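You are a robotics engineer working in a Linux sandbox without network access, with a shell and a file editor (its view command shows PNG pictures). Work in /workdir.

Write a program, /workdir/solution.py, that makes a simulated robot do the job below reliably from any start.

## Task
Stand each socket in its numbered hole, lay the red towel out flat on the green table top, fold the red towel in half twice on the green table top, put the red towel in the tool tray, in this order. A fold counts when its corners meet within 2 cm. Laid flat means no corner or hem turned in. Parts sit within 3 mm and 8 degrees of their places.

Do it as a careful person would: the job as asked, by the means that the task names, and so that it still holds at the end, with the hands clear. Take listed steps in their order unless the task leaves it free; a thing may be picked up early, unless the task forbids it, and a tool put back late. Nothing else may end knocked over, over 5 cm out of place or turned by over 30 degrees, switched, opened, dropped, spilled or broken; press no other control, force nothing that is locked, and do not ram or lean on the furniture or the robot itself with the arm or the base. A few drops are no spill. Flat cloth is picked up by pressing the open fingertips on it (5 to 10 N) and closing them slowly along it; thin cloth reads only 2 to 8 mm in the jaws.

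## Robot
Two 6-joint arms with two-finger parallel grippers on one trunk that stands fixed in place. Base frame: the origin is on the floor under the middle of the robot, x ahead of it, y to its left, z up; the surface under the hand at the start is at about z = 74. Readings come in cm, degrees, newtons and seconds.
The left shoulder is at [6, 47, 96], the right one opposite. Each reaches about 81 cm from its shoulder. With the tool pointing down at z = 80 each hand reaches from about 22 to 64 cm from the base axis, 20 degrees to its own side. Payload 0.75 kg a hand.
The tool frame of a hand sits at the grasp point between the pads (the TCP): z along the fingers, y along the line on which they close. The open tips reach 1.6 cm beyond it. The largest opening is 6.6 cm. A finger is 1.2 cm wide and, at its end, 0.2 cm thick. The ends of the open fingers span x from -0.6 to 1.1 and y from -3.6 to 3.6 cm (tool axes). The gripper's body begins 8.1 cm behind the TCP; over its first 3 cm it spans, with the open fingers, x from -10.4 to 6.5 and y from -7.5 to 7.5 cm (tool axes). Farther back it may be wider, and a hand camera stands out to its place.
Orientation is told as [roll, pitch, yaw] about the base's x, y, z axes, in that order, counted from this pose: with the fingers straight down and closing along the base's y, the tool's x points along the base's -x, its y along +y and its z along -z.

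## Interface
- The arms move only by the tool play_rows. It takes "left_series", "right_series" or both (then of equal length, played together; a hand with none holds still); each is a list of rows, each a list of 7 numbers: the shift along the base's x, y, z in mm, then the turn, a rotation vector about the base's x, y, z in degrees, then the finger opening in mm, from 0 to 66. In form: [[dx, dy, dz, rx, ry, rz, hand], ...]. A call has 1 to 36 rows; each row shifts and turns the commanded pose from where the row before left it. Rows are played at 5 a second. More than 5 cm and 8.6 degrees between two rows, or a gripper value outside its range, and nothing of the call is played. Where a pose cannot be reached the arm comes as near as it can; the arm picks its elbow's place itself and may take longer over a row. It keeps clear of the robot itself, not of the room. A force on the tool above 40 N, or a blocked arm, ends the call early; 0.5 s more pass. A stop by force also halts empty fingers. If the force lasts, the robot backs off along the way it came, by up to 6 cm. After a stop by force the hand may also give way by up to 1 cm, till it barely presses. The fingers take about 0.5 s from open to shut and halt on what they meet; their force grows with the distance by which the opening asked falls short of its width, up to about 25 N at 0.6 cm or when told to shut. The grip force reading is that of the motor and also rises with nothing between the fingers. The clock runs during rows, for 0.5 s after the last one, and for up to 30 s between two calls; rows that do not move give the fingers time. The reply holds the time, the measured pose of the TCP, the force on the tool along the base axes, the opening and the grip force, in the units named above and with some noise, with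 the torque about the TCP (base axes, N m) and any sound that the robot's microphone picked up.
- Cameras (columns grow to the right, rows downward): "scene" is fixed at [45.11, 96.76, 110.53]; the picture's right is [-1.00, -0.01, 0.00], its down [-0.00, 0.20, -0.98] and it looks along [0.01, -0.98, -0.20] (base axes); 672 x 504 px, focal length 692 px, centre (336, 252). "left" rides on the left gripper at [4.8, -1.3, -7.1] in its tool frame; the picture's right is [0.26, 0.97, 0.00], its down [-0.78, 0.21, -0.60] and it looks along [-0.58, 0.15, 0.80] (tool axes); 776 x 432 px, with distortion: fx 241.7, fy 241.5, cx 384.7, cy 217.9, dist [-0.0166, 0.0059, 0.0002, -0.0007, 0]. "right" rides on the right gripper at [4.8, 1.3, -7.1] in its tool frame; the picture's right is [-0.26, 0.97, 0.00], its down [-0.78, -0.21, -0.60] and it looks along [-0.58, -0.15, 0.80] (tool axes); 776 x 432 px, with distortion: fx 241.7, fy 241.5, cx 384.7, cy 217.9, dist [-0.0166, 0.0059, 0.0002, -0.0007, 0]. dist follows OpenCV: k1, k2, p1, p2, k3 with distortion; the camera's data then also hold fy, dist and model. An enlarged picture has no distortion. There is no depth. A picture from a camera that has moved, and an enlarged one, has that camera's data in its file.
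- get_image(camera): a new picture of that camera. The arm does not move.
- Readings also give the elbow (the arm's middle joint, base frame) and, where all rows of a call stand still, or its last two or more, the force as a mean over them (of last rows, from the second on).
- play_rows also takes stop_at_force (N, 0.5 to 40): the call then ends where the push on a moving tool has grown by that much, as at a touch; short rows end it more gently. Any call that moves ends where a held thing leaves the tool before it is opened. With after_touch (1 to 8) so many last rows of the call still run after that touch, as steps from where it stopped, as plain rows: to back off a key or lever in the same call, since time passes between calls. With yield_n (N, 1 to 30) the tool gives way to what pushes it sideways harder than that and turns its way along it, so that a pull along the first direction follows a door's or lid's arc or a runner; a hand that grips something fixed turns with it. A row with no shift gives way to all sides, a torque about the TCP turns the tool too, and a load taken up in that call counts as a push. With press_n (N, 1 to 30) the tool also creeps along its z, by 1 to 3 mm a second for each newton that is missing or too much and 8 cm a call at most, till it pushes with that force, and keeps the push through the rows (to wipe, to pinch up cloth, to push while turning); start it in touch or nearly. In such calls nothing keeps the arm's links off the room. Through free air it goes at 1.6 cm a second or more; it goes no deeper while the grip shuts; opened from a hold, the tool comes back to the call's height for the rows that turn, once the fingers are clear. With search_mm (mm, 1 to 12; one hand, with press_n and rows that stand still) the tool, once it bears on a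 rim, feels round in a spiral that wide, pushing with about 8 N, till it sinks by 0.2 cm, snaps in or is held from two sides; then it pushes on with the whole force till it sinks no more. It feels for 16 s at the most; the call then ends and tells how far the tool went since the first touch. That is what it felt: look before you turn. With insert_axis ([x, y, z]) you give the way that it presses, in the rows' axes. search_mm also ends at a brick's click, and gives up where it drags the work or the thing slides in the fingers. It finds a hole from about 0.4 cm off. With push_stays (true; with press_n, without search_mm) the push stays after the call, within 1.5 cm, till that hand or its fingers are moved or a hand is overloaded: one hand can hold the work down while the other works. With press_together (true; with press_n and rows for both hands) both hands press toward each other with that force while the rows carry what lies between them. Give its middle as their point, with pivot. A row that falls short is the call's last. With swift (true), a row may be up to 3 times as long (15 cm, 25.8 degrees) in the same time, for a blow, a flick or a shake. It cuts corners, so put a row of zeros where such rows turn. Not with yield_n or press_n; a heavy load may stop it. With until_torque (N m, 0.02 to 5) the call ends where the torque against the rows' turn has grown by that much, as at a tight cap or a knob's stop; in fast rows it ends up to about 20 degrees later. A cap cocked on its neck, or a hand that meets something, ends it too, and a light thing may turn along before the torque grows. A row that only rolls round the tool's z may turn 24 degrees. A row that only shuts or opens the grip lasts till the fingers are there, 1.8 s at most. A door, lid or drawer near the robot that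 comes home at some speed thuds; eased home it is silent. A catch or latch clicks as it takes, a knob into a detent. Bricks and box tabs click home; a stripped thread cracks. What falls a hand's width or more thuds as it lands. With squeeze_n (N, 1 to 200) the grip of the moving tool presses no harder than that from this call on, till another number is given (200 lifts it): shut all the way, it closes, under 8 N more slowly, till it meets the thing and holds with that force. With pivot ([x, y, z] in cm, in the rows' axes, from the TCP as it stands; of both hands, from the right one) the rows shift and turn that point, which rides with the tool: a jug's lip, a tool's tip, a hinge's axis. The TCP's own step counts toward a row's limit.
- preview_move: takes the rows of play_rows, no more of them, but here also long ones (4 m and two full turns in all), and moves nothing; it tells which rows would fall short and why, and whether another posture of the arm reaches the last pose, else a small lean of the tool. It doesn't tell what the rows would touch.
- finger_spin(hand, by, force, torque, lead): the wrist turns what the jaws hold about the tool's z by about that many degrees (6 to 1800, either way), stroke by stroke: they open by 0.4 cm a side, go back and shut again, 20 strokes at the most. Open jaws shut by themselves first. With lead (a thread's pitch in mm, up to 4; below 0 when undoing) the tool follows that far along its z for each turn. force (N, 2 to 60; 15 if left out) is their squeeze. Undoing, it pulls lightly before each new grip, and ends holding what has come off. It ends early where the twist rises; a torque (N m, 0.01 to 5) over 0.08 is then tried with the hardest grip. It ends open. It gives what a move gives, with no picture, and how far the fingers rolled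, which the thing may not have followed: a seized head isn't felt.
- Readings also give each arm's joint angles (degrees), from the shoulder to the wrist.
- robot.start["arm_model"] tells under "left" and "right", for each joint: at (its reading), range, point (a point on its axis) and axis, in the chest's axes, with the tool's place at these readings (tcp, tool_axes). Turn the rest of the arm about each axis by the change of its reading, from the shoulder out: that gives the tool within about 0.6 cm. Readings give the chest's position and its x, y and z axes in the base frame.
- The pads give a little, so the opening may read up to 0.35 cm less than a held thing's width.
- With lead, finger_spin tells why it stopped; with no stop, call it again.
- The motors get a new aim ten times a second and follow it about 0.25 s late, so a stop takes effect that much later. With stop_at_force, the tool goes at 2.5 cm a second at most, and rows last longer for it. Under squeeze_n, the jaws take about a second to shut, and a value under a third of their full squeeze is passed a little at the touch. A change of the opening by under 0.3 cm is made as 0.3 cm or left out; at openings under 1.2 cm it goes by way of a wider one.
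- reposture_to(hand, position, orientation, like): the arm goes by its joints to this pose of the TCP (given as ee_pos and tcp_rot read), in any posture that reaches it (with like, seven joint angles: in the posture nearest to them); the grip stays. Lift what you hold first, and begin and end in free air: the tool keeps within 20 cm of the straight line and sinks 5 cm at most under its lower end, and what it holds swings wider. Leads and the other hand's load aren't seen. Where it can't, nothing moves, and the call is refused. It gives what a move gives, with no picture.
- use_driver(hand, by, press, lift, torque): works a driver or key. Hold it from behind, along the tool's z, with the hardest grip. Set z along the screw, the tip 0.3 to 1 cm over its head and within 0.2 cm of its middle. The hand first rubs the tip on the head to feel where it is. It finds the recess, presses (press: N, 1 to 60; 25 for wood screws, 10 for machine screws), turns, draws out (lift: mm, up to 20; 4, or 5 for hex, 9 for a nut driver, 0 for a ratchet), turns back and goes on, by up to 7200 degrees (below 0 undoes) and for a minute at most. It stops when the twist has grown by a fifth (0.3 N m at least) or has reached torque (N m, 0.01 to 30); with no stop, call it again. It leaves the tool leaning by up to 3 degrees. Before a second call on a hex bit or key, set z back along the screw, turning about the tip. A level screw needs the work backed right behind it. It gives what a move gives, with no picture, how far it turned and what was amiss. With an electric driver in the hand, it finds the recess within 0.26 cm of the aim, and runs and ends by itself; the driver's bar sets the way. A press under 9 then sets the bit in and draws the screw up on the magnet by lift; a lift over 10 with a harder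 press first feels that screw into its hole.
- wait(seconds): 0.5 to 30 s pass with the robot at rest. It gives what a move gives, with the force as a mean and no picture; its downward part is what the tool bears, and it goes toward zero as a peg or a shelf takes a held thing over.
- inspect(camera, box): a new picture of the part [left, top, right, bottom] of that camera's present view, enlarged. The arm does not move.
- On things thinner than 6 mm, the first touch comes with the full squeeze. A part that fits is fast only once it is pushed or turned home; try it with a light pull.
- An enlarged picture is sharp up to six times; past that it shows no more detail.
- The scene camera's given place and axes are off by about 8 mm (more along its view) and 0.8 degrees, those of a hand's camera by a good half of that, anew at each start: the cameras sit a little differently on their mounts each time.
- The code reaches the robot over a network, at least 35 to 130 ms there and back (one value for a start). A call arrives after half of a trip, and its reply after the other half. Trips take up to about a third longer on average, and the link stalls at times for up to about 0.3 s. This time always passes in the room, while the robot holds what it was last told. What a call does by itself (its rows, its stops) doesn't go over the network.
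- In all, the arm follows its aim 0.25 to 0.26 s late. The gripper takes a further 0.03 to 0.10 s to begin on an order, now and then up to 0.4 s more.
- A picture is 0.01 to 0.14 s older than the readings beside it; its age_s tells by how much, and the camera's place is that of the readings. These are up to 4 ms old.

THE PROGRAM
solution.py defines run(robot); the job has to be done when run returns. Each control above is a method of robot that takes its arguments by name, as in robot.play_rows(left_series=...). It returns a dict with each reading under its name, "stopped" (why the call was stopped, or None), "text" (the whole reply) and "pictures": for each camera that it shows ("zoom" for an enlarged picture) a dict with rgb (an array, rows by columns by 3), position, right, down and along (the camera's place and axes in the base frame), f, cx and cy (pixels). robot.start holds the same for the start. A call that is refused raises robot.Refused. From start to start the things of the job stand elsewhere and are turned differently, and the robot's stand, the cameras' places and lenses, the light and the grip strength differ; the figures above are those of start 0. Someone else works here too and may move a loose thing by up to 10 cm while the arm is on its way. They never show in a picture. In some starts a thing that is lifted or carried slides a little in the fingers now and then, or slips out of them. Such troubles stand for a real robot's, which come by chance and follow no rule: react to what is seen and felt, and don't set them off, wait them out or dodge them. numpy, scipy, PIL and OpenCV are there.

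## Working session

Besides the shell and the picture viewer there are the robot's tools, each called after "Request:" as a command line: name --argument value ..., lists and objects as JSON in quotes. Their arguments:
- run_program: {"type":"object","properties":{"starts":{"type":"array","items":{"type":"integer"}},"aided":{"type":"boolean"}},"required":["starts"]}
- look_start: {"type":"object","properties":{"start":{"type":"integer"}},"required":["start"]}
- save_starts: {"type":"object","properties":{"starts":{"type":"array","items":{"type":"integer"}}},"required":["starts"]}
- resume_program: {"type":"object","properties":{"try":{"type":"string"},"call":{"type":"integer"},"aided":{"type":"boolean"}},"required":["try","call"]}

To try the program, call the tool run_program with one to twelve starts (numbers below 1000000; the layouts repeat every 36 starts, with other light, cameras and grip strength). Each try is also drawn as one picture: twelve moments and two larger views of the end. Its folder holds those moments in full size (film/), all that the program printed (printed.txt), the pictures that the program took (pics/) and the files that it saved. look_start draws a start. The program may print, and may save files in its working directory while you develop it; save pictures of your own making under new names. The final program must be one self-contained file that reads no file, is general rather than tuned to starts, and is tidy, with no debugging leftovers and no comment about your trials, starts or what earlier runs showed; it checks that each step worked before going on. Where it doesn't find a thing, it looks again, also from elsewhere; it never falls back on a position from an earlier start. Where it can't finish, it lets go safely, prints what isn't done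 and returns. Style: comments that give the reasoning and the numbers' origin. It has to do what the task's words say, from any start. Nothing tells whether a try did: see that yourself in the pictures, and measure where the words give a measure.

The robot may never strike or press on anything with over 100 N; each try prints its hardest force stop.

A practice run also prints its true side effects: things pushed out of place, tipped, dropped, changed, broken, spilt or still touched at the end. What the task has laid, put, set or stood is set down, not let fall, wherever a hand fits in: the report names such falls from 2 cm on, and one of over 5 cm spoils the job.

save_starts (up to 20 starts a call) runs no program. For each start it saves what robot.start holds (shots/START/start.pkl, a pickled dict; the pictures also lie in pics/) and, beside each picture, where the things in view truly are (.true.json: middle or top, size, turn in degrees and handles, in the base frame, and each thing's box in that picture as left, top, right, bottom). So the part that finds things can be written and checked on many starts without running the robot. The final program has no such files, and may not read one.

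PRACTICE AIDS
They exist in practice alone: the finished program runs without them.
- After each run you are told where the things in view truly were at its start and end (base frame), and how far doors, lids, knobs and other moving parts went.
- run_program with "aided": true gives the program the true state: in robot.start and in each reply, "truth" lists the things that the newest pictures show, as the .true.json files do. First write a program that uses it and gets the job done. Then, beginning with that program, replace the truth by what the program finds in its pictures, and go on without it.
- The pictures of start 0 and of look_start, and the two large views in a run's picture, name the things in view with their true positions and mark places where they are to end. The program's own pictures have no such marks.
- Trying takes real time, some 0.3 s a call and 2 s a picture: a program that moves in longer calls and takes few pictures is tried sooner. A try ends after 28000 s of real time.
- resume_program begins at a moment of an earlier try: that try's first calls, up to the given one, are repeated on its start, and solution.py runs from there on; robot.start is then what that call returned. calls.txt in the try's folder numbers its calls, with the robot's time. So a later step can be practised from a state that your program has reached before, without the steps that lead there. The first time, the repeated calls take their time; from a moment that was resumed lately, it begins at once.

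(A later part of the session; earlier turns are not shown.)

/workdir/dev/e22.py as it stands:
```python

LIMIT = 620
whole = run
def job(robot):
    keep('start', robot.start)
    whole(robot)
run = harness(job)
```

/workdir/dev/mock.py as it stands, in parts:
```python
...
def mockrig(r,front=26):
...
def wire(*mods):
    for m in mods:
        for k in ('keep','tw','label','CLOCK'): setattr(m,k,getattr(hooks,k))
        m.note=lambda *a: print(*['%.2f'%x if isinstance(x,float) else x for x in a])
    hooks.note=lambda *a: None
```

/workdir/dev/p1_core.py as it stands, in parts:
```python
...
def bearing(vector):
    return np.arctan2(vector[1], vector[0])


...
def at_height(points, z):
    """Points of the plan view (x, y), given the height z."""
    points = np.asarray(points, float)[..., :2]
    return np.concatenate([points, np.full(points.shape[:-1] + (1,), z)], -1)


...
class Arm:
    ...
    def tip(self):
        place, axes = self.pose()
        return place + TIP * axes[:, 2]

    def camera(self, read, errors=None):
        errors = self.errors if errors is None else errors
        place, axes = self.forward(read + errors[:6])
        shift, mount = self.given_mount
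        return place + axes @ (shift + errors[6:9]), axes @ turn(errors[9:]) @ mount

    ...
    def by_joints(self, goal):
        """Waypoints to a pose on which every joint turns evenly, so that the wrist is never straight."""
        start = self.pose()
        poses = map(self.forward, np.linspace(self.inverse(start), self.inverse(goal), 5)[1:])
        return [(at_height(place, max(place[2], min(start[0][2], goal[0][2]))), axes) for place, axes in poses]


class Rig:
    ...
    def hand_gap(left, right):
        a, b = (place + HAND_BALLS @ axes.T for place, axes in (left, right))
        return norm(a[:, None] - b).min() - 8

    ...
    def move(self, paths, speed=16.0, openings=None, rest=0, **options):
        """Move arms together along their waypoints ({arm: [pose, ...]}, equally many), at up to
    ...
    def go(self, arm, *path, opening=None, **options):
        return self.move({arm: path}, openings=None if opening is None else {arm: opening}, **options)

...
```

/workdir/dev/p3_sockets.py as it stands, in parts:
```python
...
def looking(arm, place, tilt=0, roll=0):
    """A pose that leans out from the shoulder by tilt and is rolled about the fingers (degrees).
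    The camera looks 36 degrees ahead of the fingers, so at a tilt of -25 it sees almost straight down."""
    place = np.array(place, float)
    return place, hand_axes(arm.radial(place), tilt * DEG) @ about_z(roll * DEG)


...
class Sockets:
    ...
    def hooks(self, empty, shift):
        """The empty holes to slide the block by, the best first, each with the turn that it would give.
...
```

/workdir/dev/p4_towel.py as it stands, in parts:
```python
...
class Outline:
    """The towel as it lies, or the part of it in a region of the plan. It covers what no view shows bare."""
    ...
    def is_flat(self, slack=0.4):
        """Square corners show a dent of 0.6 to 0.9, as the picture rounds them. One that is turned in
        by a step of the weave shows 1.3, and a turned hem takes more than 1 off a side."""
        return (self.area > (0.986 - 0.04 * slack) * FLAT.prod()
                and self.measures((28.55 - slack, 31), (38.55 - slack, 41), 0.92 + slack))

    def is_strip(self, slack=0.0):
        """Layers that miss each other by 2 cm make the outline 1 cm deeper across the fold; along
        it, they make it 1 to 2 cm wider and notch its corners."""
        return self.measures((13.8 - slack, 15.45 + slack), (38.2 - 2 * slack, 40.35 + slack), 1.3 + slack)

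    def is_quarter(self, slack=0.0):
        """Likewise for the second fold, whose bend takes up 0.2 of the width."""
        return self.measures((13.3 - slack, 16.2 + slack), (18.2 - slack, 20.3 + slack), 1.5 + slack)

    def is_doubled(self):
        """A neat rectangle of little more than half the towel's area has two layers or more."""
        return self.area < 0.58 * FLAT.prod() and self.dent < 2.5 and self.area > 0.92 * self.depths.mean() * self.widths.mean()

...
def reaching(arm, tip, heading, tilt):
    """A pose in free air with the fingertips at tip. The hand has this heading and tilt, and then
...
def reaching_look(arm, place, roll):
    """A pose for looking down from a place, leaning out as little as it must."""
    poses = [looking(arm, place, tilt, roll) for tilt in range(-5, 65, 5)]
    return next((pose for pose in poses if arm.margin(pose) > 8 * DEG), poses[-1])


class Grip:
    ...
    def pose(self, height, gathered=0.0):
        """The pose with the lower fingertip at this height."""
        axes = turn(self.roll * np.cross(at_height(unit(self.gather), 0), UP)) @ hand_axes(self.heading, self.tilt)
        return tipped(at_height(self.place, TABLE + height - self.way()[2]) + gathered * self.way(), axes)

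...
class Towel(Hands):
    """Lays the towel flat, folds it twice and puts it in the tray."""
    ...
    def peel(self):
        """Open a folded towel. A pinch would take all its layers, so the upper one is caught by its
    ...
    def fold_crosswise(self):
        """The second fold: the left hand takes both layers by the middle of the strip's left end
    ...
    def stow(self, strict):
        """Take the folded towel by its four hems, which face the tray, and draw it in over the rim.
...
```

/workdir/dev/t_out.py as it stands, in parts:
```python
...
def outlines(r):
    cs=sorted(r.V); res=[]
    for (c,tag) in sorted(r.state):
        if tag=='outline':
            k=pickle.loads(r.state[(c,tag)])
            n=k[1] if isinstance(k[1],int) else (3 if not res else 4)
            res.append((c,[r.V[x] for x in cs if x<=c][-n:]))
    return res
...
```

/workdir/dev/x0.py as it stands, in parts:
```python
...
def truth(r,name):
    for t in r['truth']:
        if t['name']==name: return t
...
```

```bash
cd /workdir/dev && cat > x7.py <<'E'
from mock import *
import time, p3_sockets
wire(p4_towel); p4_towel.meet=lambda t:None
for name in sys.argv[1:]:
  for front in (26,31):
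    r=Run(name); rig=mockrig(r,front)
    for a in rig.arms: a.squeeze=25
    t=Towel(rig,np.array([40,-47,1.57]),np.array([70,-45,1.0,76.6]))
    def home(): rig.move({arm: arm.by_joints(reaching_look(arm, (38, arm.side * 15, 105), arm.side * -30)) for arm in rig.arms})
    home(); t.look=lambda *a: home(); t.stretch=lambda g: 21.0
    Outline.has_moved=lambda s,v: False
    def re_(before,forward):
        arm=rig.right; p=reaching(arm, at_height(before - 4.5 * forward, 100), bearing(-forward), 0); rig.go(arm,*arm.by_joints(p)); print('look',p[1][:,2], arm.camera(arm.read)[0], before, 'gap', rig.hand_gap(rig.left.pose(),rig.right.pose()))
        rig.go(arm, *arm.by_joints(looking(arm, (36, -40, 104)))); return before-3*forward
    t.right_end=re_; t.hem_stays=lambda a,o,k=[0]: k.__setitem__(0,k[0]+1) or k[0]==1
    for c,v in outlines(r):
        hooks.TRUTH.update(r.truth[c]); t0=time.time(); t.outline=o=Outline(v); print('--',name,front,c,int(o.area),o.depths,o.widths,'%.1f'%o.dent,o.is_flat(0),o.is_strip(),o.is_quarter(),o.is_doubled()); rig.n=0
        if o.is_strip():
            o.corners=o.corners+[front-rig.front+ (front-26),7-o.middle[1]]
            t.fold_crosswise(); home(); t.fold_crosswise(); home()
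        elif o.is_quarter(2):
            for t.tray in (np.array([40,-47,1.57]),np.array([43,-46,0.]),np.array([47.4,-46.9,3.1])):
                print(t.stow(True),rig.right.tip()); home()
            t.peel()
            break
        home()
E
timeout 500 python3 x7.py 036_start131 2>&1 | cut -c1-200 | head -90
```

```text
-- 036_start131 26 162 339 [13.6 26.5] [20.  28.8] 10.8 False False False False
-- 036_start131 26 183 645 [28.3 21.2] [36.2 30.8] 8.7 False False False False
-- 036_start131 26 204 795 [32.9 13.3] [37.7 40.1] 3.5 False False False False
-- 036_start131 26 231 1143 [29.4 29. ] [38.9 39.6] 0.8 True False False False
-- 036_start131 26 260 577 [14.9 14.6] [39.7 39. ] 1.0 False True False True
FOLD2 True [37.1 26.7] [ 36.7 -12.7]
pinch ('left', 0, 0, 0.25, 0.25, 25) 4.00 [(0.25, 25)]
look [ 0.  0. -1.] [ 35.1 -12.6 107.7] [ 36.7 -12.7] gap 24.00187181276702
BITE 2.30 tip [37.1 27.4 76. ] seen [36.7 -9.7] was [ 36.7 -12.7]
LAY BACK
FOLD2 True [37.1 26.7] [ 36.7 -12.7]
pinch ('left', 0, 0, 0.25, 0.25, 25) 4.00 [(0.25, 25)]
look [ 0.  0. -1.] [ 35.1 -12.6 107.7] [ 36.7 -12.7] gap 24.00187181276702
BITE 2.30 tip [37.1 27.4 76. ] seen [36.7 -9.7] was [ 36.7 -12.7]
LAY BACK
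-- 036_start131 26 286 288 [14.6 14.9] [19.5 19.7] 0.5 False False True True
STOW True [ 40.  -47.    1.6] [37.2 -8.5]
pinch ('right', 0, 0, 0.25, 0.25, 25) 4.00 [(0.25, 25)]
LAY BACK
None [ 37.1 -10.3  86. ]
STOW True [ 43. -46.   0.] [37.2 -8.5]
pinch ('right', 0, 0, 0.25, 0.25, 25) 4.00 [(0.25, 25)]
STOWED [ 43.  -54.3  76.2] 0.25
None [ 43.  -54.3  86. ]
STOW True [ 47.4 -46.9   3.1] [37.2 -8.5]
pinch ('right', 0, 0, 0.25, 0.25, 25) 4.00 [(0.25, 25)]
STOWED [ 47.1 -55.1  76.2] 0.25
None [ 47.1 -55.1  86. ]
PEEL right [ 0 -1] [32.7 -8.5]
pinch ('right', 0, 0, 0.25, 0.25, 25) 4.00 [(0.25, 25)]
TRAIL right
-- 036_start131 31 162 339 [13.6 26.5] [20.  28.8] 10.8 False False False False
-- 036_start131 31 183 645 [28.3 21.2] [36.2 30.8] 8.7 False False False False
-- 036_start131 31 204 795 [32.9 13.3] [37.7 40.1] 3.5 False False False False
-- 036_start131 31 231 1143 [29.4 29. ] [38.9 39.6] 0.8 True False False False
-- 036_start131 31 260 577 [14.9 14.6] [39.7 39. ] 1.0 False True False True
FOLD2 True [42.1 26.7] [ 41.7 -12.7]
pinch ('left', 0, 0, 0.25, 0.25, 25) 4.00 [(0.25, 25)]
look [ 0.  0. -1.] [ 40.1 -12.6 107.7] [ 41.7 -12.7] gap 24.001871812767035
BITE 2.30 tip [42.1 27.4 76. ] seen [41.7 -9.7] was [ 41.7 -12.7]
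LAY BACK
FOLD2 True [42.1 26.7] [ 41.7 -12.7]
pinch ('left', 0, 0, 0.25, 0.25, 25) 4.00 [(0.25, 25)]
look [ 0.  0. -1.] [ 40.1 -12.6 107.7] [ 41.7 -12.7] gap 24.001871812767035
BITE 2.30 tip [42.1 27.4 76. ] seen [41.7 -9.7] was [ 41.7 -12.7]
LAY BACK
-- 036_start131 31 286 288 [14.6 14.9] [19.5 19.7] 0.5 False False True True
STOW True [ 40.  -47.    1.6] [37.2 -8.5]
pinch ('right', 0, 0, 0.25, 0.25, 25) 4.00 [(0.25, 25)]
LAY BACK
None [ 37.1 -10.3  86. ]
STOW True [ 43. -46.   0.] [37.2 -8.5]
pinch ('right', 0, 0, 0.25, 0.25, 25) 4.00 [(0.25, 25)]
STOWED [ 43.  -54.3  76.2] 0.25
None [ 43.  -54.3  86. ]
STOW True [ 47.4 -46.9   3.1] [37.2 -8.5]
pinch ('right', 0, 0, 0.25, 0.25, 25) 4.00 [(0.25, 25)]
STOWED [ 47.1 -55.1  76.2] 0.25
None [ 47.1 -55.1  86. ]
PEEL right [ 0 -1] [32.7 -8.5]
pinch ('right', 0, 0, 0.25, 0.25, 25) 4.00 [(0.25, 25)]
TRAIL right
```

```bash
cd /workdir/dev && sed -i 's/return before-3\*forward/return before-2*forward/' x7.py && timeout 500 python3 x7.py 036_start131 2>&1 | cut -c1-200 | grep -E "ARC|BITE|Error|Trace" | head; ./build.sh p1_core.py p2_vision.py p3_sockets.py p4_towel.py hooks.py p5_main.py e22.py
```

```text
BITE 1.30 tip [37.1 27.4 76. ] seen [ 36.7 -10.7] was [ 36.7 -12.7]
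BITE 1.30 tip [37.1 27.4 76. ] seen [ 36.7 -10.7] was [ 36.7 -12.7]
ARC [ 36.5 -10.6  75.6] [ 36.5 -10.6] 17.50
BITE 1.30 tip [42.1 27.4 76. ] seen [ 41.7 -10.7] was [ 41.7 -12.7]
BITE 1.30 tip [42.1 27.4 76. ] seen [ 41.7 -10.7] was [ 41.7 -12.7]
ARC [ 41.5 -10.6  75.6] [ 41.5 -10.6] 25.00
2435 lines
```

```bash
cd /workdir/dev && sed -i 's/LIMIT = 620/LIMIT = 750/' e22.py && ./build.sh p1_core.py p2_vision.py p3_sockets.py p4_towel.py hooks.py p5_main.py e22.py && cp p4_towel.py p4_towel_042.py && cp p3_sockets.py p3_sockets_042.py
```

```text
2435 lines
```

Request:
run_program --starts '[132,133,134,135,136,137,138,139,140,141,142,143]' --aided true

```text
start 132: the program ran to its end; ended at 539 s after 367 calls; force stops 0; side effects: none; picture: runs/042_start132/film.png
truly, at the start (base frame, cm): socket block middle [74.1, -52.1, 75.3], turned 149.0 degrees; thirteen millimetre socket middle [45.0, -53.0, 76.3], turned -90.0 degrees; seventeen millimetre socket middle [34.5, -37.5, 76.3], turned -90.0 degrees; nineteen millimetre socket middle [40.0, -45.5, 76.3], turned -90.0 degrees; twenty-two millimetre socket middle [34.5, -53.0, 76.3], turned -90.0 degrees; twenty-seven millimetre socket middle [45.0, -38.0, 76.3], turned -90.0 degrees; red towel middle [46.8, -19.5, 75.6], its own corners [[43.1, -17.6, 74.1], [37.8, -27.5, 77.7], [42.6, -23.5, 78.1], [63.5, -12.5, 74.1]], 31% lying open; green table top top [60.0, 7.7, 74.0], turned 90.0 degrees; tray top [40.0, -46.0, 74.4], turned -90.0 degrees; tool tray middle [40.0, -46.0, 75.1], turned -90.0 degrees
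truly, at the end (base frame, cm): socket block middle [71.7, -51.1, 75.3], turned 148.0 degrees; thirteen millimetre socket middle [79.6, -56.9, 76.9], turned -40.0 degrees; seventeen millimetre socket middle [76.0, -54.6, 76.9], turned -55.0 degrees; nineteen millimetre socket middle [72.3, -52.3, 76.9], turned -47.0 degrees; twenty-two millimetre socket middle [68.3, -49.8, 76.9], turned -19.0 degrees; twenty-seven millimetre socket middle [63.8, -47.0, 76.9], turned -79.0 degrees; red towel middle [39.6, -46.9, 74.8], its own corners [[32.4, -55.9, 74.8], [32.8, -56.2, 74.5], [32.5, -55.7, 75.1], [32.3, -56.0, 74.9]], 27% lying open; green table top top [60.0, 7.7, 74.0], turned 90.0 degrees; tray top [40.0, -46.0, 74.4], turned -90.0 degrees; tool tray middle [40.0, -46.0, 75.1], turned -90.0 degrees; folded blue t-shirt middle [45.9, 60.3, 76.9], turned -89.0 degrees; folded blue t-shirt middle [47.6, 60.8, 74.9], turned -91.0 degrees
Done: the sockets stand in their holes, and the towel lies folded in the tray.
calls 367 t 538.9 wall 1564

start 133: the program ran to its end; ended at 1010 s after 662 calls; force stops 0; side effects: none; picture: runs/042_start133/film.png
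truly, at the start (base frame, cm): socket block middle [70.9, -40.8, 75.3], turned -120.0 degrees; thirteen millimetre socket middle [43.3, -55.5, 76.3], turned -92.0 degrees; seventeen millimetre socket middle [33.4, -39.6, 76.3], turned -92.0 degrees; nineteen millimetre socket middle [38.6, -47.8, 76.3], turned -92.0 degrees; twenty-two millimetre socket middle [32.8, -55.1, 76.3], turned -92.0 degrees; twenty-seven millimetre socket middle [43.9, -40.5, 76.3], turned -92.0 degrees; red towel middle [46.3, -17.1, 75.6], its own corners [[41.7, -17.2, 74.1], [40.2, -28.3, 77.6], [47.1, -27.2, 74.1], [59.1, -7.0, 74.1]], 29% lying open; green table top top [60.0, 7.7, 74.0], turned 90.0 degrees; tray top [38.6, -48.3, 74.4], turned -92.0 degrees; tool tray middle [38.6, -48.3, 75.1], turned -92.0 degrees
truly, at the end (base frame, cm): socket block middle [68.9, -40.9, 75.3], turned -114.0 degrees; thirteen millimetre socket middle [73.6, -32.3, 76.9], turned -28.0 degrees; seventeen millimetre socket middle [71.9, -36.1, 76.9], turned -39.0 degrees; nineteen millimetre socket middle [70.1, -40.2, 76.9], turned -132.0 degrees; twenty-two millimetre socket middle [68.1, -44.5, 76.9], turned -2.0 degrees; twenty-seven millimetre socket middle [66.0, -49.3, 76.9], turned -63.0 degrees; red towel middle [58.2, -1.1, 75.0], its own corners [[47.7, 11.1, 74.8], [58.4, 10.7, 74.2], [45.7, -15.9, 74.4], [62.9, -11.8, 74.1]], 42% lying open; green table top top [60.0, 7.7, 74.0], turned 90.0 degrees; tray top [38.6, -48.3, 74.4], turned -92.0 degrees; tool tray middle [38.6, -48.3, 75.1], turned -92.0 degrees; folded blue t-shirt middle [45.9, 60.3, 76.9], turned -89.0 degrees; folded blue t-shirt middle [47.6, 60.8, 74.9], turned -91.0 degrees
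Stopped: time. Not done: lay the towel out flat; fold the towel twice; put the towel in the tray.
calls 662 t 1009.7 wall 3098

start 134: the program ran to its end; ended at 928 s after 575 calls; force stops 0; side effects: none; picture: runs/042_start134/film.png
truly, at the start (base frame, cm): socket block middle [70.8, -45.9, 75.3], turned 99.0 degrees; thirteen millimetre socket middle [45.1, -54.9, 76.3], turned -89.0 degrees; seventeen millimetre socket middle [34.4, -39.5, 76.3], turned -89.0 degrees; nineteen millimetre socket middle [40.0, -47.4, 76.3], turned -89.0 degrees; twenty-two millimetre socket middle [34.6, -55.0, 76.3], turned -89.0 degrees; twenty-seven millimetre socket middle [44.9, -39.9, 76.3], turned -89.0 degrees; red towel middle [48.3, -17.0, 75.8], its own corners [[43.9, -16.9, 74.1], [41.1, -28.2, 77.1], [50.3, -23.2, 74.1], [55.2, -2.7, 74.1]], 26% lying open; green table top top [60.0, 7.7, 74.0], turned 90.0 degrees; tray top [40.0, -47.9, 74.4], turned -89.0 degrees; tool tray middle [40.0, -47.9, 75.1], turned -89.0 degrees
truly, at the end (base frame, cm): socket block middle [70.3, -45.7, 75.3], turned 99.0 degrees; thirteen millimetre socket middle [71.1, -55.5, 76.9], turned -48.0 degrees; seventeen millimetre socket middle [70.5, -51.3, 76.9], turned -159.0 degrees; nineteen millimetre socket middle [69.8, -46.9, 76.9], turned -40.0 degrees; twenty-two millimetre socket middle [69.1, -42.2, 76.9], turned -29.0 degrees; twenty-seven millimetre socket middle [68.3, -37.0, 76.9], turned -121.0 degrees; red towel middle [50.9, 6.5, 74.2], its own corners [[36.1, -12.6, 74.1], [60.7, -7.0, 74.3], [65.7, 26.2, 74.3], [38.0, 25.0, 74.1]], 94% lying open; green table top top [60.0, 7.7, 74.0], turned 90.0 degrees; tray top [40.0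, -47.9, 74.4], turned -89.0 degrees; tool tray middle [40.0, -47.9, 75.1], turned -89.0 degrees; folded blue t-shirt middle [45.9, 60.3, 76.9], turned -89.0 degrees; folded blue t-shirt middle [47.6, 60.8, 74.9], turned -91.0 degrees
Stopped: time. Not done: lay the towel out flat; fold the towel twice; put the towel in the tray.
calls 575 t 927.8 wall 2798

start 135: the program ran to its end; ended at 599 s after 373 calls; force stops 1, the hardest at 40 N; side effects: none; picture: runs/042_start135/film.png
truly, at the start (base frame, cm): socket block middle [70.3, -41.6, 75.3], turned 78.0 degrees; thirteen millimetre socket middle [43.8, -54.6, 76.3], turned -90.0 degrees; seventeen millimetre socket middle [33.2, -39.1, 76.3], turned -90.0 degrees; nineteen millimetre socket middle [38.8, -47.1, 76.3], turned -90.0 degrees; twenty-two millimetre socket middle [33.3, -54.6, 76.3], turned -90.0 degrees; twenty-seven millimetre socket middle [43.7, -39.6, 76.3], turned -90.0 degrees; red towel middle [54.9, -19.5, 75.8], its own corners [[50.6, -15.1, 74.1], [46.2, -27.5, 77.7], [49.6, -23.8, 77.8], [67.3, -15.3, 74.1]], 27% lying open; green table top top [60.0, 7.7, 74.0], turned 90.0 degrees; tray top [38.8, -47.6, 74.4], turned -90.0 degrees; tool tray middle [38.8, -47.6, 75.1], turned -90.0 degrees
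truly, at the end (base frame, cm): socket block middle [70.0, -41.6, 75.3], turned 77.0 degrees; thirteen millimetre socket middle [67.2, -50.9, 76.9], turned -41.0 degrees; seventeen millimetre socket middle [68.1, -46.9, 76.9], turned -168.0 degrees; nineteen millimetre socket middle [69.1, -42.6, 76.9], turned -139.0 degrees; twenty-two millimetre socket middle [70.2, -38.0, 76.9], turned 4.0 degrees; twenty-seven millimetre socket middle [71.3, -32.9, 76.9], turned -141.0 degrees; red towel middle [38.3, -48.3, 74.8], its own corners [[31.8, -57.7, 74.6], [32.1, -57.8, 74.5], [32.2, -57.6, 75.0], [31.7, -58.3, 74.8]], 26% lying open; green table top top [60.0, 7.7, 74.0], turned 90.0 degrees; tray top [38.8, -47.6, 74.4], turned -90.0 degrees; tool tray middle [38.8, -47.6, 75.1], turned -90.0 degrees; folded blue t-shirt middle [45.9, 60.3, 76.9], turned -89.0 degrees; folded blue t-shirt middle [47.6, 60.8, 74.9], turned -91.0 degrees
Done: the sockets stand in their holes, and the towel lies folded in the tray.
calls 373 t 598.6 wall 1775

start 136: the program ran to its end; ended at 985 s after 612 calls; force stops 0; side effects: none; picture: runs/042_start136/film.png
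truly, at the start (base frame, cm): socket block middle [69.0, -44.9, 75.3], turned 76.0 degrees; thirteen millimetre socket middle [49.3, -55.0, 76.3], turned -90.0 degrees; seventeen millimetre socket middle [38.7, -39.5, 76.3], turned -90.0 degrees; nineteen millimetre socket middle [44.2, -47.5, 76.3], turned -90.0 degrees; twenty-two millimetre socket middle [38.8, -55.0, 76.3], turned -90.0 degrees; twenty-seven millimetre socket middle [49.2, -40.0, 76.3], turned -90.0 degrees; red towel middle [46.9, -19.3, 75.6], its own corners [[43.1, -15.7, 74.1], [37.1, -27.1, 77.6], [41.8, -25.6, 75.9], [61.9, -15.6, 74.1]], 30% lying open; green table top top [60.0, 7.7, 74.0], turned 90.0 degrees; tray top [44.2, -48.0, 74.4], turned -90.0 degrees; tool tray middle [44.2, -48.0, 75.1], turned -90.0 degrees
truly, at the end (base frame, cm): socket block middle [69.3, -44.9, 75.3], turned 77.0 degrees; thirteen millimetre socket middle [66.5, -54.3, 76.9], turned -90.0 degrees; seventeen millimetre socket middle [67.4, -50.2, 76.9], turned -150.0 degrees; nineteen millimetre socket middle [68.4, -45.9, 76.9], turned -47.0 degrees; twenty-two millimetre socket middle [69.4, -41.3, 76.9], turned -39.0 degrees; twenty-seven millimetre socket middle [70.6, -36.2, 76.9], turned -120.0 degrees; red towel middle [42.9, 0.9, 74.2], its own corners [[57.6, -17.9, 74.3], [28.6, -19.0, 74.4], [28.1, 20.3, 74.6], [56.3, 20.7, 75.1]], 98% lying open; green table top top [60.0, 7.7, 74.0], turned 90.0 degrees; tray top [44.3, -48.0, 74.4], turned -90.0 degrees; tool tray middle [44.3, -48.0, 75.1], turned -90.0 degrees; folded blue t-shirt middle [45.8, 60.3, 76.9], turned -89.0 degrees; folded blue t-shirt middle [47.5, 60.8, 74.9], turned -91.0 degrees
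Stopped: time. Not done: lay the towel out flat; fold the towel twice; put the towel in the tray.
calls 612 t 985.4 wall 3377

start 137: the program ran to its end; ended at 675 s after 439 calls; force stops 0; side effects: none; picture: runs/042_start137/film.png
truly, at the start (base frame, cm): socket block middle [62.9, -51.2, 75.3], turned 99.0 degrees; thirteen millimetre socket middle [45.1, -54.2, 76.3], turned -90.0 degrees; seventeen millimetre socket middle [34.7, -38.6, 76.3], turned -90.0 degrees; nineteen millimetre socket middle [40.1, -46.7, 76.3], turned -90.0 degrees; twenty-two millimetre socket middle [34.6, -54.1, 76.3], turned -90.0 degrees; twenty-seven millimetre socket middle [45.2, -39.2, 76.3], turned -90.0 degrees; red towel middle [46.8, -17.8, 75.7], its own corners [[43.7, -14.5, 74.1], [35.4, -24.3, 77.6], [47.2, -32.4, 74.1], [61.9, -10.4, 74.1]], 36% lying open; green table top top [60.0, 7.7, 74.0], turned 90.0 degrees; tray top [40.1, -47.2, 74.4], turned -90.0 degrees; tool tray middle [40.1, -47.2, 75.1], turned -90.0 degrees
truly, at the end (base frame, cm): socket block middle [61.9, -49.5, 75.3], turned 100.0 degrees; thirteen millimetre socket middle [62.9, -59.2, 76.9], turned -61.0 degrees; seventeen millimetre socket middle [62.2, -55.1, 76.9], turned -59.0 degrees; nineteen millimetre socket middle [61.5, -50.7, 76.9], turned -41.0 degrees; twenty-two millimetre socket middle [60.7, -46.1, 76.9], turned -10.0 degrees; twenty-seven millimetre socket middle [59.8, -40.9, 76.9], turned -61.0 degrees; red towel middle [39.3, -48.7, 74.8], its own corners [[32.6, -58.2, 75.9], [33.0, -59.1, 74.5], [34.2, -58.4, 74.6], [33.8, -57.4, 74.5]], 27% lying open; green table top top [60.0, 7.7, 74.0], turned 90.0 degrees; tray top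 [40.1, -47.2, 74.4], turned -90.0 degrees; tool tray middle [40.1, -47.2, 75.1], turned -90.0 degrees; folded blue t-shirt middle [45.9, 60.3, 76.9], turned -89.0 degrees; folded blue t-shirt middle [47.6, 60.8, 74.9], turned -91.0 degrees
Done: the sockets stand in their holes, and the towel lies folded in the tray.
calls 439 t 674.9 wall 1843

start 138: the program ran to its end; ended at 536 s after 374 calls; force stops 0; side effects: none; picture: runs/042_start138/film.png
truly, at the start (base frame, cm): socket block middle [73.4, -47.4, 75.3], turned -149.0 degrees; thirteen millimetre socket middle [45.6, -54.9, 76.3], turned -89.0 degrees; seventeen millimetre socket middle [34.9, -39.5, 76.3], turned -89.0 degrees; nineteen millimetre socket middle [40.5, -47.5, 76.3], turned -89.0 degrees; twenty-two millimetre socket middle [35.1, -55.0, 76.3], turned -89.0 degrees; twenty-seven millimetre socket middle [45.4, -39.9, 76.3], turned -89.0 degrees; red towel middle [49.6, -17.1, 75.7], its own corners [[45.0, -16.1, 74.1], [45.7, -28.9, 77.6], [56.9, -27.4, 74.1], [55.6, -3.6, 74.1]], 30% lying open; green table top top [60.0, 7.7, 74.0], turned 90.0 degrees; tray top [40.5, -48.0, 74.4], turned -89.0 degrees; tool tray middle [40.5, -48.0, 75.1], turned -89.0 degrees
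truly, at the end (base frame, cm): socket block middle [71.2, -47.6, 75.3], turned -145.0 degrees; thirteen millimetre socket middle [79.6, -42.7, 76.9], turned -25.0 degrees; seventeen millimetre socket middle [76.2, -45.1, 76.9], turned -37.0 degrees; nineteen millimetre socket middle [72.6, -47.6, 76.9], turned -139.0 degrees; twenty-two millimetre socket middle [68.7, -50.3, 76.9], turned -28.0 degrees; twenty-seven millimetre socket middle [64.4, -53.3, 76.9], turned -69.0 degrees; red towel middle [39.4, -48.0, 75.3], its own corners [[33.0, -57.6, 74.5], [37.2, -41.7, 74.5], [34.2, -58.9, 74.7], [33.0, -58.9, 74.5]], 26% lying open; green table top top [60.0, 7.7, 74.0], turned 90.0 degrees; tray top [40.5, -48.0, 74.4], turned -89.0 degrees; tool tray middle [40.5, -48.0, 75.1], turned -89.0 degrees; folded blue t-shirt middle [45.9, 60.3, 76.9], turned -89.0 degrees; folded blue t-shirt middle [47.6, 60.8, 74.9], turned -91.0 degrees
Done: the sockets stand in their holes, and the towel lies folded in the tray.
calls 374 t 535.6 wall 1380

start 139: the program ran to its end; ended at 968 s after 612 calls; force stops 0; side effects: none; picture: runs/042_start139/film.png
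truly, at the start (base frame, cm): socket block middle [71.5, -44.5, 75.3], turned -176.0 degrees; thirteen millimetre socket middle [49.9, -53.6, 76.3], turned -92.0 degrees; seventeen millimetre socket middle [40.0, -37.7, 76.3], turned -92.0 degrees; nineteen millimetre socket middle [45.1, -45.9, 76.3], turned -92.0 degrees; twenty-two millimetre socket middle [39.4, -53.2, 76.3], turned -92.0 degrees; twenty-seven millimetre socket middle [50.4, -38.6, 76.3], turned -92.0 degrees; red towel middle [57.8, -17.1, 75.5], its own corners [[53.6, -15.5, 74.1], [48.1, -25.5, 77.6], [53.6, -26.2, 74.1], [69.9, -10.6, 74.1]], 31% lying open; green table top top [65.0, 7.7, 74.0], turned 90.0 degrees; tray top [45.1, -46.4, 74.4], turned -92.0 degrees; tool tray middle [45.1, -46.4, 75.1], turned -92.0 degrees
truly, at the end (base frame, cm): socket block middle [70.0, -45.7, 75.3], turned 177.0 degrees; thirteen millimetre socket middle [79.7, -47.0, 76.9], turned -33.0 degrees; seventeen millimetre socket middle [75.5, -46.7, 76.9], turned -159.0 degrees; nineteen millimetre socket middle [71.2, -46.5, 76.9], turned -135.0 degrees; twenty-two millimetre socket middle [66.4, -46.3, 76.9], turned -44.0 degrees; twenty-seven millimetre socket middle [61.2, -46.0, 76.9], turned -106.0 degrees; red towel middle [47.4, -0.1, 74.2], its own corners [[32.3, -19.0, 74.1], [57.2, -14.0, 74.2], [62.3, 19.2, 74.1], [33.0, 19.5, 74.2]], 95% lying open; green table top top [65.0, 7.7, 74.0], turned 90.0 degrees; tray top [43.2, -47.0, 74.4], turned -95.0 degrees; tool tray middle [43.2, -47.0, 75.1], turned -95.0 degrees; folded blue t-shirt middle [50.9, 60.3, 76.9], turned -89.0 degrees; folded blue t-shirt middle [52.6, 60.8, 74.9], turned -91.0 degrees
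Stopped: time. Not done: lay the towel out flat; fold the towel twice; put the towel in the tray.
calls 612 t 968.1 wall 2839

start 140: the program ran to its end; ended at 644 s after 428 calls; force stops 0; side effects: none; picture: runs/042_start140/film.png
truly, at the start (base frame, cm): socket block middle [71.6, -46.9, 75.3], turned 38.0 degrees; thirteen millimetre socket middle [45.3, -53.3, 76.3], turned -91.0 degrees; seventeen millimetre socket middle [35.1, -37.6, 76.3], turned -91.0 degrees; nineteen millimetre socket middle [40.5, -45.7, 76.3], turned -91.0 degrees; twenty-two millimetre socket middle [34.8, -53.1, 76.3], turned -91.0 degrees; twenty-seven millimetre socket middle [45.6, -38.3, 76.3], turned -91.0 degrees; red towel middle [46.9, -18.4, 75.8], its own corners [[41.9, -17.7, 74.1], [43.7, -30.7, 77.6], [51.8, -27.4, 74.1], [52.9, -7.7, 74.1]], 29% lying open; green table top top [60.0, 7.7, 74.0], turned 90.0 degrees; tray top [40.4, -46.2, 74.4], turned -91.0 degrees; tool tray middle [40.4, -46.2, 75.1], turned -91.0 degrees
truly, at the end (base frame, cm): socket block middle [63.2, -46.4, 75.3], turned 36.0 degrees; thirteen millimetre socket middle [55.0, -51.6, 76.9], turned -120.0 degrees; seventeen millimetre socket middle [58.3, -49.1, 76.9], turned -164.0 degrees; nineteen millimetre socket middle [62.0, -46.5, 76.9], turned -52.0 degrees; twenty-two millimetre socket middle [65.8, -43.6, 76.9], turned -22.0 degrees; twenty-seven millimetre socket middle [70.0, -40.6, 76.9], turned -133.0 degrees; red towel middle [39.9, -46.4, 75.2], its own corners [[34.2, -56.8, 74.8], [32.8, -56.0, 74.6], [33.5, -56.5, 74.5], [35.7, -43.3, 74.5]], 25% lying open; green table top top [60.0, 7.7, 74.0], turned 90.0 degrees; tray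 top [40.4, -46.2, 74.4], turned -91.0 degrees; tool tray middle [40.4, -46.2, 75.1], turned -91.0 degrees; folded blue t-shirt middle [45.9, 60.3, 76.9], turned -89.0 degrees; folded blue t-shirt middle [47.6, 60.8, 74.9], turned -91.0 degrees
Done: the sockets stand in their holes, and the towel lies folded in the tray.
calls 428 t 643.8 wall 1785

start 141: the program ran to its end; ended at 928 s after 584 calls; force stops 0; side effects: none; picture: runs/042_start141/film.png
truly, at the start (base frame, cm): socket block middle [68.8, -44.8, 75.3], turned -123.0 degrees; thirteen millimetre socket middle [47.3, -55.3, 76.3], turned -92.0 degrees; seventeen millimetre socket middle [37.3, -39.5, 76.3], turned -92.0 degrees; nineteen millimetre socket middle [42.5, -47.6, 76.3], turned -92.0 degrees; twenty-two millimetre socket middle [36.8, -55.0, 76.3], turned -92.0 degrees; twenty-seven millimetre socket middle [47.8, -40.3, 76.3], turned -92.0 degrees; red towel middle [53.5, -19.0, 75.7], its own corners [[49.7, -20.4, 74.1], [47.8, -30.1, 77.6], [59.2, -31.3, 74.1], [62.8, -9.8, 74.1]], 31% lying open; green table top top [60.0, 7.7, 74.0], turned 90.0 degrees; tray top [42.5, -48.1, 74.4], turned -92.0 degrees; tool tray middle [42.5, -48.1, 75.1], turned -92.0 degrees
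truly, at the end (base frame, cm): socket block middle [68.8, -44.8, 75.3], turned -123.0 degrees; thirteen millimetre socket middle [74.7, -37.0, 76.9], turned -22.0 degrees; seventeen millimetre socket middle [72.5, -40.5, 76.9], turned -41.0 degrees; nineteen millimetre socket middle [70.1, -44.3, 76.9], turned -132.0 degrees; twenty-two millimetre socket middle [67.5, -48.2, 76.9], turned -31.0 degrees; twenty-seven millimetre socket middle [64.6, -52.6, 76.9], turned -82.0 degrees; red towel middle [46.4, 2.3, 74.3], its own corners [[51.1, 18.2, 74.1], [36.5, 23.6, 74.5], [30.2, -14.8, 74.1], [57.8, -18.8, 74.4]], 84% lying open; green table top top [60.0, 7.7, 74.0], turned 90.0 degrees; tray top [42.5, -48.1, 74.4], turned -92.0 degrees; tool tray middle [42.5, -48.1, 75.1], turned -92.0 degrees; folded blue t-shirt middle [45.8, 60.3, 76.9], turned -89.0 degrees; folded blue t-shirt middle [47.5, 60.8, 74.9], turned -91.0 degrees
Stopped: time. Not done: lay the towel out flat; fold the towel twice; put the towel in the tray.
calls 584 t 928.1 wall 2756

start 142: the program ran to its end; ended at 941 s after 610 calls; force stops 0; side effects: none; picture: runs/042_start142/film.png
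truly, at the start (base frame, cm): socket block middle [69.0, -43.1, 75.3], turned 69.0 degrees; thirteen millimetre socket middle [43.6, -54.6, 76.3], turned -89.0 degrees; seventeen millimetre socket middle [32.8, -39.3, 76.3], turned -89.0 degrees; nineteen millimetre socket middle [38.5, -47.2, 76.3], turned -89.0 degrees; twenty-two millimetre socket middle [33.1, -54.8, 76.3], turned -89.0 degrees; twenty-seven millimetre socket middle [43.3, -39.6, 76.3], turned -89.0 degrees; red towel middle [48.6, -18.2, 75.7], its own corners [[43.4, -17.7, 74.1], [45.6, -30.8, 77.6], [54.2, -28.4, 74.1], [55.8, -7.0, 74.1]], 31% lying open; green table top top [60.0, 7.7, 74.0], turned 90.0 degrees; tray top [38.5, -47.7, 74.4], turned -89.0 degrees; tool tray middle [38.5, -47.7, 75.1], turned -89.0 degrees
truly, at the end (base frame, cm): socket block middle [68.4, -43.2, 75.3], turned 69.0 degrees; thirteen millimetre socket middle [64.2, -52.0, 76.9], turned -51.0 degrees; seventeen millimetre socket middle [65.8, -48.2, 76.9], turned -169.0 degrees; nineteen millimetre socket middle [67.4, -44.0, 76.9], turned -30.0 degrees; twenty-two millimetre socket middle [69.1, -39.6, 76.9], turned 10.0 degrees; twenty-seven millimetre socket middle [71.1, -34.7, 76.9], turned -140.0 degrees; red towel middle [52.5, 1.9, 74.4], its own corners [[50.7, -17.8, 74.5], [49.8, -19.8, 74.7], [38.9, 17.7, 74.1], [50.6, 15.6, 75.5]], 54% lying open; green table top top [60.0, 7.7, 74.0], turned 90.0 degrees; tray top [38.5, -47.7, 74.4], turned -89.0 degrees; tool tray middle [38.5, -47.7, 75.1], turned -89.0 degrees; folded blue t-shirt middle [45.9, 60.3, 76.9], turned -89.0 degrees; folded blue t-shirt middle [47.6, 60.8, 74.9], turned -91.0 degrees
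Stopped: time. Not done: lay the towel out flat; fold the towel twice; put the towel in the tray.
calls 610 t 941.3 wall 2848

start 143: the program ran to its end; ended at 415 s after 265 calls; force stops 0; side effects: none; picture: runs/042_start143/film.png
truly, at the start (base frame, cm): socket block middle [70.7, -40.7, 75.3], turned -79.0 degrees; thirteen millimetre socket middle [36.3, -51.0, 76.3], turned -180.0 degrees; seventeen millimetre socket middle [51.7, -40.4, 76.3], turned -180.0 degrees; nineteen millimetre socket middle [43.8, -46.0, 76.3], turned -180.0 degrees; twenty-two millimetre socket middle [36.2, -40.5, 76.3], turned -180.0 degrees; twenty-seven millimetre socket middle [51.3, -50.9, 76.3], turned -180.0 degrees; red towel middle [49.6, -22.7, 75.8], its own corners [[44.1, -19.0, 74.1], [38.8, -29.2, 75.4], [56.3, -28.1, 74.1], [60.0, -9.6, 74.1]], 32% lying open; green table top top [60.0, 7.7, 74.0], turned 90.0 degrees; tray top [43.3, -46.0, 74.4], turned -180.0 degrees; tool tray middle [43.3, -46.0, 75.1], turned -180.0 degrees
truly, at the end (base frame, cm): socket block middle [70.2, -40.8, 75.3], turned -78.0 degrees; thirteen millimetre socket middle [69.0, -31.2, 76.9], turned 142.0 degrees; seventeen millimetre socket middle [69.8, -35.3, 76.9], turned 180.0 degrees; nineteen millimetre socket middle [70.7, -39.6, 76.9], turned 143.0 degrees; twenty-two millimetre socket middle [71.7, -44.2, 76.9], turned 111.0 degrees; twenty-seven millimetre socket middle [72.7, -49.3, 76.9], turned -138.0 degrees; red towel middle [42.9, -47.0, 74.8], its own corners [[35.9, -56.0, 74.7], [36.2, -56.0, 74.5], [37.2, -56.5, 76.5], [36.0, -56.3, 74.8]], 26% lying open; green table top top [60.0, 7.7, 74.0], turned 90.0 degrees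; tray top [43.3, -46.0, 74.4], turned -180.0 degrees; tool tray middle [43.3, -46.0, 75.1], turned -180.0 degrees; folded blue t-shirt middle [45.9, 60.3, 76.9], turned -89.0 degrees; folded blue t-shirt middle [47.6, 60.8, 74.9], turned -91.0 degrees
Done: the sockets stand in their holes, and the towel lies folded in the tray.
calls 265 t 415.4 wall 1067
```

```bash
cd /workdir/dev && cat t_seq.py && python3 t_seq.py '042_*' 2>&1 | cut -c1-1500
```

```text
import sys,re,glob,os
for a in sys.argv[1:]:
  for p in sorted(glob.glob('/workdir/runs/'+a), key=lambda p:int(p.split('start')[1])):
    out=[]
    for l in open(p+'/notes.txt'):
        t=l.split('] ',1)[-1].strip(); c=re.match(r'\[c(\d+)',l)
        if t.startswith('MODE'): out.append('M'+t[5:8])
        elif t.startswith('OUTLINE'): out.append('a'+t.split()[2]+('' if t.endswith('None') else '/f'+t[-1])+'|')
        elif t.startswith('CHOSEN'):
            m=re.findall(r'\] -?[\d.]+ (\w+)',t); out.append('c%s:'%c.group(1)+''.join(x[0] for x in m))
        elif t.startswith('spread'): out.append('out' if 'True' in t else 'in')
        elif t.startswith('pinch ('):
            v=[float(x) for x in re.findall(r', ([\d.]+), [\d.]+\)',t.split('[')[0])]
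            if min(v)<0.1: out.append('MISS')
        elif 'left the tool' in t: out.append('SLIP')
        elif t.startswith('STOPPED'): out.append('STOP')
        elif t.startswith('KEY') and (not out or out[-1]!='key'): out.append('key')
        elif t.startswith('eased'): out.append('s'+t.split()[2][:2])
        elif t.startswith('FLAT'): out.append('FLAT@'+re.search(r' t(\d+)',l).group(1))
        elif t.startswith('DRAG'): out.append('c%s:DRAG'%c.group(1)+t.split()[-1][0])
        elif t.startswith(('FOLD','STOW','TRAIL','HOVER','PEEL','BITE')): out.append(t[:22])
        elif t.startswith('HALVES'): out.append(re.sub(r'\s+',' ',t))
        elif t.startswith('MEET'): out.append(re.sub(r'\s+',' ',t.split(' z ')[0]))
        elif 'Traceback' in t: out.append('CRASH')
    print(os.path.basename(p),' '.join(out))
042_start132 a327| c173:DRAGN a426| c186:N3 out s33 a708| c216:3N in s29 a779| c251:DRAGN a997| c264:12 out s39 a1138/f0| FLAT@411 FOLD1 True a580/f1| MEET fold1 a [-0.5 0.4] [-0.3 -0.2] b [ -0.2 -38.8] [ 0. -39.4] max 39.40 FOLD2 True [36.87 26.6 BITE 2.05 tip [36.38 2 a289/f2| MEET fold2 a [-0.5 0.2] [-0.1 -1.2] b [-0.5 0.2] [-0.1 -1.2] max 1.20 STOW True [ 40.1  -45. STOWED [ 39.86 -54.01  MEET stow a [-0.4 0.3] [-0.2 -0.3] b [0.1 0.1] [ 0.3 -0.5] max 0.58 a300|
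042_start133 a322| MISS a438| a431| c204:DRAGN a505| c217:23 out s29 a937| c245:30 MISS a960| c265:30 in s38 a1133| c294:12 out s41 a1125/f0| c322:03 in s39 a1139/f0| c349:12 out s40 a1139/f0| FLAT@544 FOLD1 True a589/f1| MEET fold1 a [-0.4 -0.7] [-0.7 -1.1] b [ 0.1 -39.1] [ -0.2 -39.5] max 40.20 FOLD2 True [37.72 27.1 BITE 1.65 tip [37.33 2 a292/f2| MEET fold2 a [-0.4 -0.7] [-0.6 -0.5] b [-0.2 -0.1] [-0.4 0.1] max 1.00 STOW True [ 38.   -48. MEET stow a [ 0. -1.3] [-0.5 0.1] b [-0.1 0.5] [-0.6 1.9] max 1.99 a281/f2| STOW True [ 38.   -48. MEET stow a [ 0.5 -1.5] [-0.6 0.1] b [0. 0.7] [-1.1 2.3] max 2.55 a284/f2| STOW True [ 38.   -48. STOWED [ 37.28 -56.29  MEET stow a [ -4.6 -18.6] [-0.6 0. ] b [-0.2 0.9] [ 3.8 19.5] max 19.99 a303| a292| PEEL right [0 1] [ 31. TRAIL right a223| c541:DRAGN a226| PEEL left [-1  0] [41. TRAIL left a409| c578:NN out s41 a543| PEEL left [1 0] [55.41 TRAIL left a411| c632:NN out s29 a473|
042_start134 a278| c133:DRAG3 a429| c154:DRAGN a584| PEEL right [ 0 -1] [ 4 TRAIL right a421| c190:N2 out s37 a844| c218:03 in s38 a1099| c245:12 MISS a1111| c264:12 out s40 a1143/f0| FLAT@443 FOLD1 True a577/f1| MEET fold1 a [-0.2 -0.4] [-0.1 -0.9] b [ 0.2 -38.9] [ 0.3 -39.4] max 39.80 FOLD2 True [37.65 26.6 BITE 1.47 tip [37.21 2 a576/f1| MEET fold2 a [-0.2 -0.4] [ 0.5 -0.6] b [ 0.6 -39. ] [ 1.3 -39.2] max 39.62 FOLD2 True [36.47 28.9 BITE 1.54 tip [36.19 2 a577/f1| MEET fold2 a [-0.2 -0.5] [ 0.5 -0.6] b [ 0.7 -39.1] [ 1.4 -39.2] max 39.72 FOLD2 True [36.3  31.2 BITE 2.90 tip [35.9  3 a575/f1| a521| MEET fold2 a [-0.2 -0.4] [ 0.5 -0.4] b [ 0.8 -39.2] [ 1.5 -39.2] max 39.62 c394:N3 in s28 a546| c421:N2 out s44 a547| PEEL right [ 0 -1] [ 5 TRAIL right a547| c477:03 in s38 a1090| c505:03 in s39 a1106| c540:DRAGN a1089| c560:DRAGN a1089|
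042_start135 a294| c143:DRAGN a303| PEEL right [ 0 -1] [42 TRAIL right a639| c179:N3 in s45 a932| c211:12 out s40 a1098| c239:03 in s40 a1141/f0| c267:12 out s39 a1148/f0| FLAT@460 FOLD1 True a587/f1| MEET fold1 a [-0.3 0.2] [-0.9 0.1] b [ 0.7 -39.3] [ 0.1 -39.4] max 39.51 FOLD2 True [37.63 26.9 STOP BITE 1.71 tip [37.56 2 a293/f2| MEET fold2 a [-0.3 0.2] [-1. -1.] b [-0.1 0.1] [-0.8 -1.1] max 1.42 STOW True [ 38.3  -48. STOWED [ 38.22 -56.09  MEET stow a [-0.3 0.1] [-0.5 -0.7] b [0.1 0.6] [-0.1 -0.2] max 0.86 a300|
042_start136 a321| c189:DRAGN a278| c202:1N out s38 a322| c234:12 in s37 a322| PEEL right [ 0 -1] [ 3 TRAIL right a325| c288:N3 in s37 a378| PEEL left [0 1] [42.91 TRAIL left a341| c340:0N out s35 a511| PEEL left [-1  0] [51. TRAIL left a425| PEEL left [1 0] [45.49 TRAIL left a446| c416:0N out s39 a447| c452:DRAGN a476| c465:0N out s38 a469| c494:0N in s41 a428| c524:03 out s40 a913| c554:12 in s40 a1109| c582:12 in s39 a1122/f0|
042_start137 a384| c155:DRAGN a416| c168:23 out s34 a952| c197:1N in s35 a1023| c225:30 out s40 a1081| c253:12 in s40 a1134/f0| c281:30 out s40 a1140/f0| FLAT@463 FOLD1 True a579/f1| MEET fold1 a [0.7 0.4] [0.4 0.5] b [ 0. 39.2] [-0.3 39.3] max 39.70 FOLD2 True [37.65 26.6 BITE 1.57 tip [37.21 2 a291/f2| MEET fold2 a [0.6 0.9] [0.3 0.4] b [0.6 0. ] [ 0.3 -0.5] max 1.08 STOW True [ 39.5  -47. MEET stow a [0.4 0.8] [0.1 0.7] b [ 0.4 -0.1] [ 0.1 -0.2] max 0.90 a285/f2| STOW True [ 39.5  -47. MEET stow a [-0.4 1.2] [-0.4 0.7] b [-0.4 0.2] [-0.4 -0.3] max 1.26 a284/f2| STOW True [ 39.5  -47. STOWED [ 39.1  -55.64  MEET stow a [-0.4 0.9] [-0.4 1. ] b [-1.2 -0.8] [-1.2 -0.7] max 1.88 a307|
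042_start138 a330| c162:DRAGN a687| c182:DRAGN a821| c195:12 out s41 a1148/f0| FLAT@302 FOLD1 True a588/f1| MEET fold1 a [-0.4 -0.1] [-0.6 -0.4] b [ 0.1 -39.3] [ -0.1 -39.6] max 39.70 FOLD2 True [36.91 26.8 BITE 3.18 tip [36.45 2 a582/f1| MEET fold2 a [-0.4 0. ] [ 0. -0.1] b [ 0.2 -38.9] [ 0.6 -39. ] max 39.00 FOLD2 True [36.81 30.6 BITE 1.87 tip [36.52 3 a294/f2| MEET fold2 a [-0.3 -0.1] [-0.7 -0.3] b [0.1 0.6] [-0.3 0.4] max 0.81 STOW True [ 40.1  -48. MEET stow a [ 0.4 -0.5] [-0.9 0.2] b [0.3 0.6] [-1. 1.3] max 1.64 a290/f2| STOW True [ 40.1  -48. MEET stow a [ 0.8 -0.9] [-1. 0.2] b [0.4 0.5] [-1.4 1.6] max 2.13 a289/f2| STOW True [ 40.1  -48. STOWED [ 39.65 -55.74  MEET stow a [ -4.2 -15.9] [-1.2 0. ] b [0. 1.3] [ 3. 17.2] max 17.71 a296|
042_start139 a330| c172:DRAG1 a601| c194:DRAGN a803| c207:2N in s32 a358| c235:10 MISS a362| c255:10 MISS a389| c275:21 out s25 a694| c302:23 out s26 a642| PEEL right [ 0 -1] [36 TRAIL right a556| c352:N3 in s23 a431| c379:N3 out s33 a508| c407:N3 in s37 a687| c436:N2 out s33 a731| c472:DRAGN a875| c485:03 in s35 a888| c521:DRAGN a947| c541:DRAGN a969| c554:03 in s40 a1113| c582:03 in s39 a1110|
042_start140 a318| c154:DRAGN a529| c167:23 out s31 a1055| c195:12 in s41 a1130/f0| c223:30 MISS a1141/f0| c243:30 out s42 a1127/f0| c271:21 in s40 a1151/f0| FLAT@434 FOLD1 True a580/f1| MEET fold1 a [0.2 0.2] [0.5 0.3] b [-0.4 39.3] [-0.1 39.4] max 39.60 FOLD2 True [37.02 26.6 BITE 1.40 tip [36.69 2 a289/f2| MEET fold2 a [ 0.6 -0.1] [0.4 0.2] b [0.2 0.2] [0. 0.5] max 0.72 STOW True [ 40.7  -45. MEET stow a [0.3 0. ] [0.2 0.5] b [0.2 0. ] [0.1 0.5] max 0.64 a289/f2| STOW True [ 40.7  -45. MEET stow a [0.1 0.2] [-0.4 0.9] b [ 0.3 -0.2] [-0.2 0.5] max 0.98 a289/f2| STOW True [ 40.7  -45. STOWED [ 40.49 -53.82  MEET stow a [ 1.4 -0.8] [ 2.2 13.2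] b [ -1.5 -13.5] [-0.7 0.5] max 13.58 a300|
042_start141 a335| c137:DRAGN a693| c158:DRAGN a722| c171:12 out s40 a1031| c199:03 in s40 a1155/f0| c227:12 out s40 a1109| c255:03 in s40 a1141/f0| c283:12 out s39 a1110| c311:03 in s40 a1138/f0| c339:12 out s40 a1129/f0| c367:03 in s40 a1151/f0| FLAT@606 FOLD1 True a578/f1| MEET fold1 a [-0.7 -0.2] [-0.4 -0.5] b [ -0.2 -39.3] [ 0.1 -39.6] max 39.80 FOLD2 True [36.49 26.7 BITE 1.30 tip [36.19 2 a301| MEET fold2 a [-0.8 -0.1] [-0.7 -0.9] b [-0.9 0.8] [-0.8 0. ] max 1.60 PEEL right [ 0 -1] [ 3 TRAIL right a428| PEEL left [0 1] [38.05 TRAIL left a441| c495:NN out s32 a596| c524:12 in s33 a910| c551:3N out s41 a987|
042_start142 a343| c153:DRAGN a618| c174:DRAGN a760| c187:12 out s40 a1093| c215:03 in s40 a1139/f0| c243:12 out s40 a1119| c271:03 in s41 a1114| c298:12 out s40 a1141/f0| FLAT@481 FOLD1 True a576/f1| MEET fold1 a [-0.6 0.6] [-0.4 0. ] b [ 0.2 -38.9] [ 0.4 -39.5] max 39.51 FOLD2 True [37.21 26.6 BITE 1.28 tip [36.7  2 a574/f1| MEET fold2 a [-0.5 0.5] [ 1.4 -0.3] b [ -1.2 -38.4] [ 0.7 -39.2] max 39.21 FOLD2 True [37.06 29.4 BITE 1.78 tip [36.9  3 a575/f1| MEET fold2 a [-0.5 0.5] [ 2.9 -0.5] b [ -1.9 -38.2] [ 1.5 -39.2] max 39.23 FOLD2 True [36.68 32.0 BITE 3.26 tip [36.36 3 a574/f1| a494| MEET fold2 a [-0.5 0.5] [ 2.3 -0.2] b [ -1. -38.5] [ 1.8 -39.2] max 39.24 c428:NN in s28 a376| c454:NN out s27 a376| c487:DRAGN a450| c500:NN out s41 a646| PEEL right [ 0 -1] [ 4 TRAIL right a329| c555:0N MISS a332| c575:NN out s42 a630|
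042_start143 a367| c127:DRAGN a754| c148:DRAGN a781| c161:12 out s42 a1150/f0| FLAT@280 FOLD1 True a588/f1| MEET fold1 a [-0.3 -0.1] [-0.4 -0.6] b [ 0.7 -39. ] [ 0.6 -39.5] max 39.60 FOLD2 True [37.4  27.0 BITE 1.69 tip [37.28 2 a295/f2| MEET fold2 a [-0.3 -0.1] [-1.2 -1.1] b [-0.4 0.2] [-1.3 -0.8] max 1.84 STOW True [ 42.8 -46.6 STOWED [ 42.31 -54.81  MEET stow a [-0.3 0. ] [-1.2 0.2] b [-0.1 0.3] [-1. 0.5] max 1.39 a298|
```

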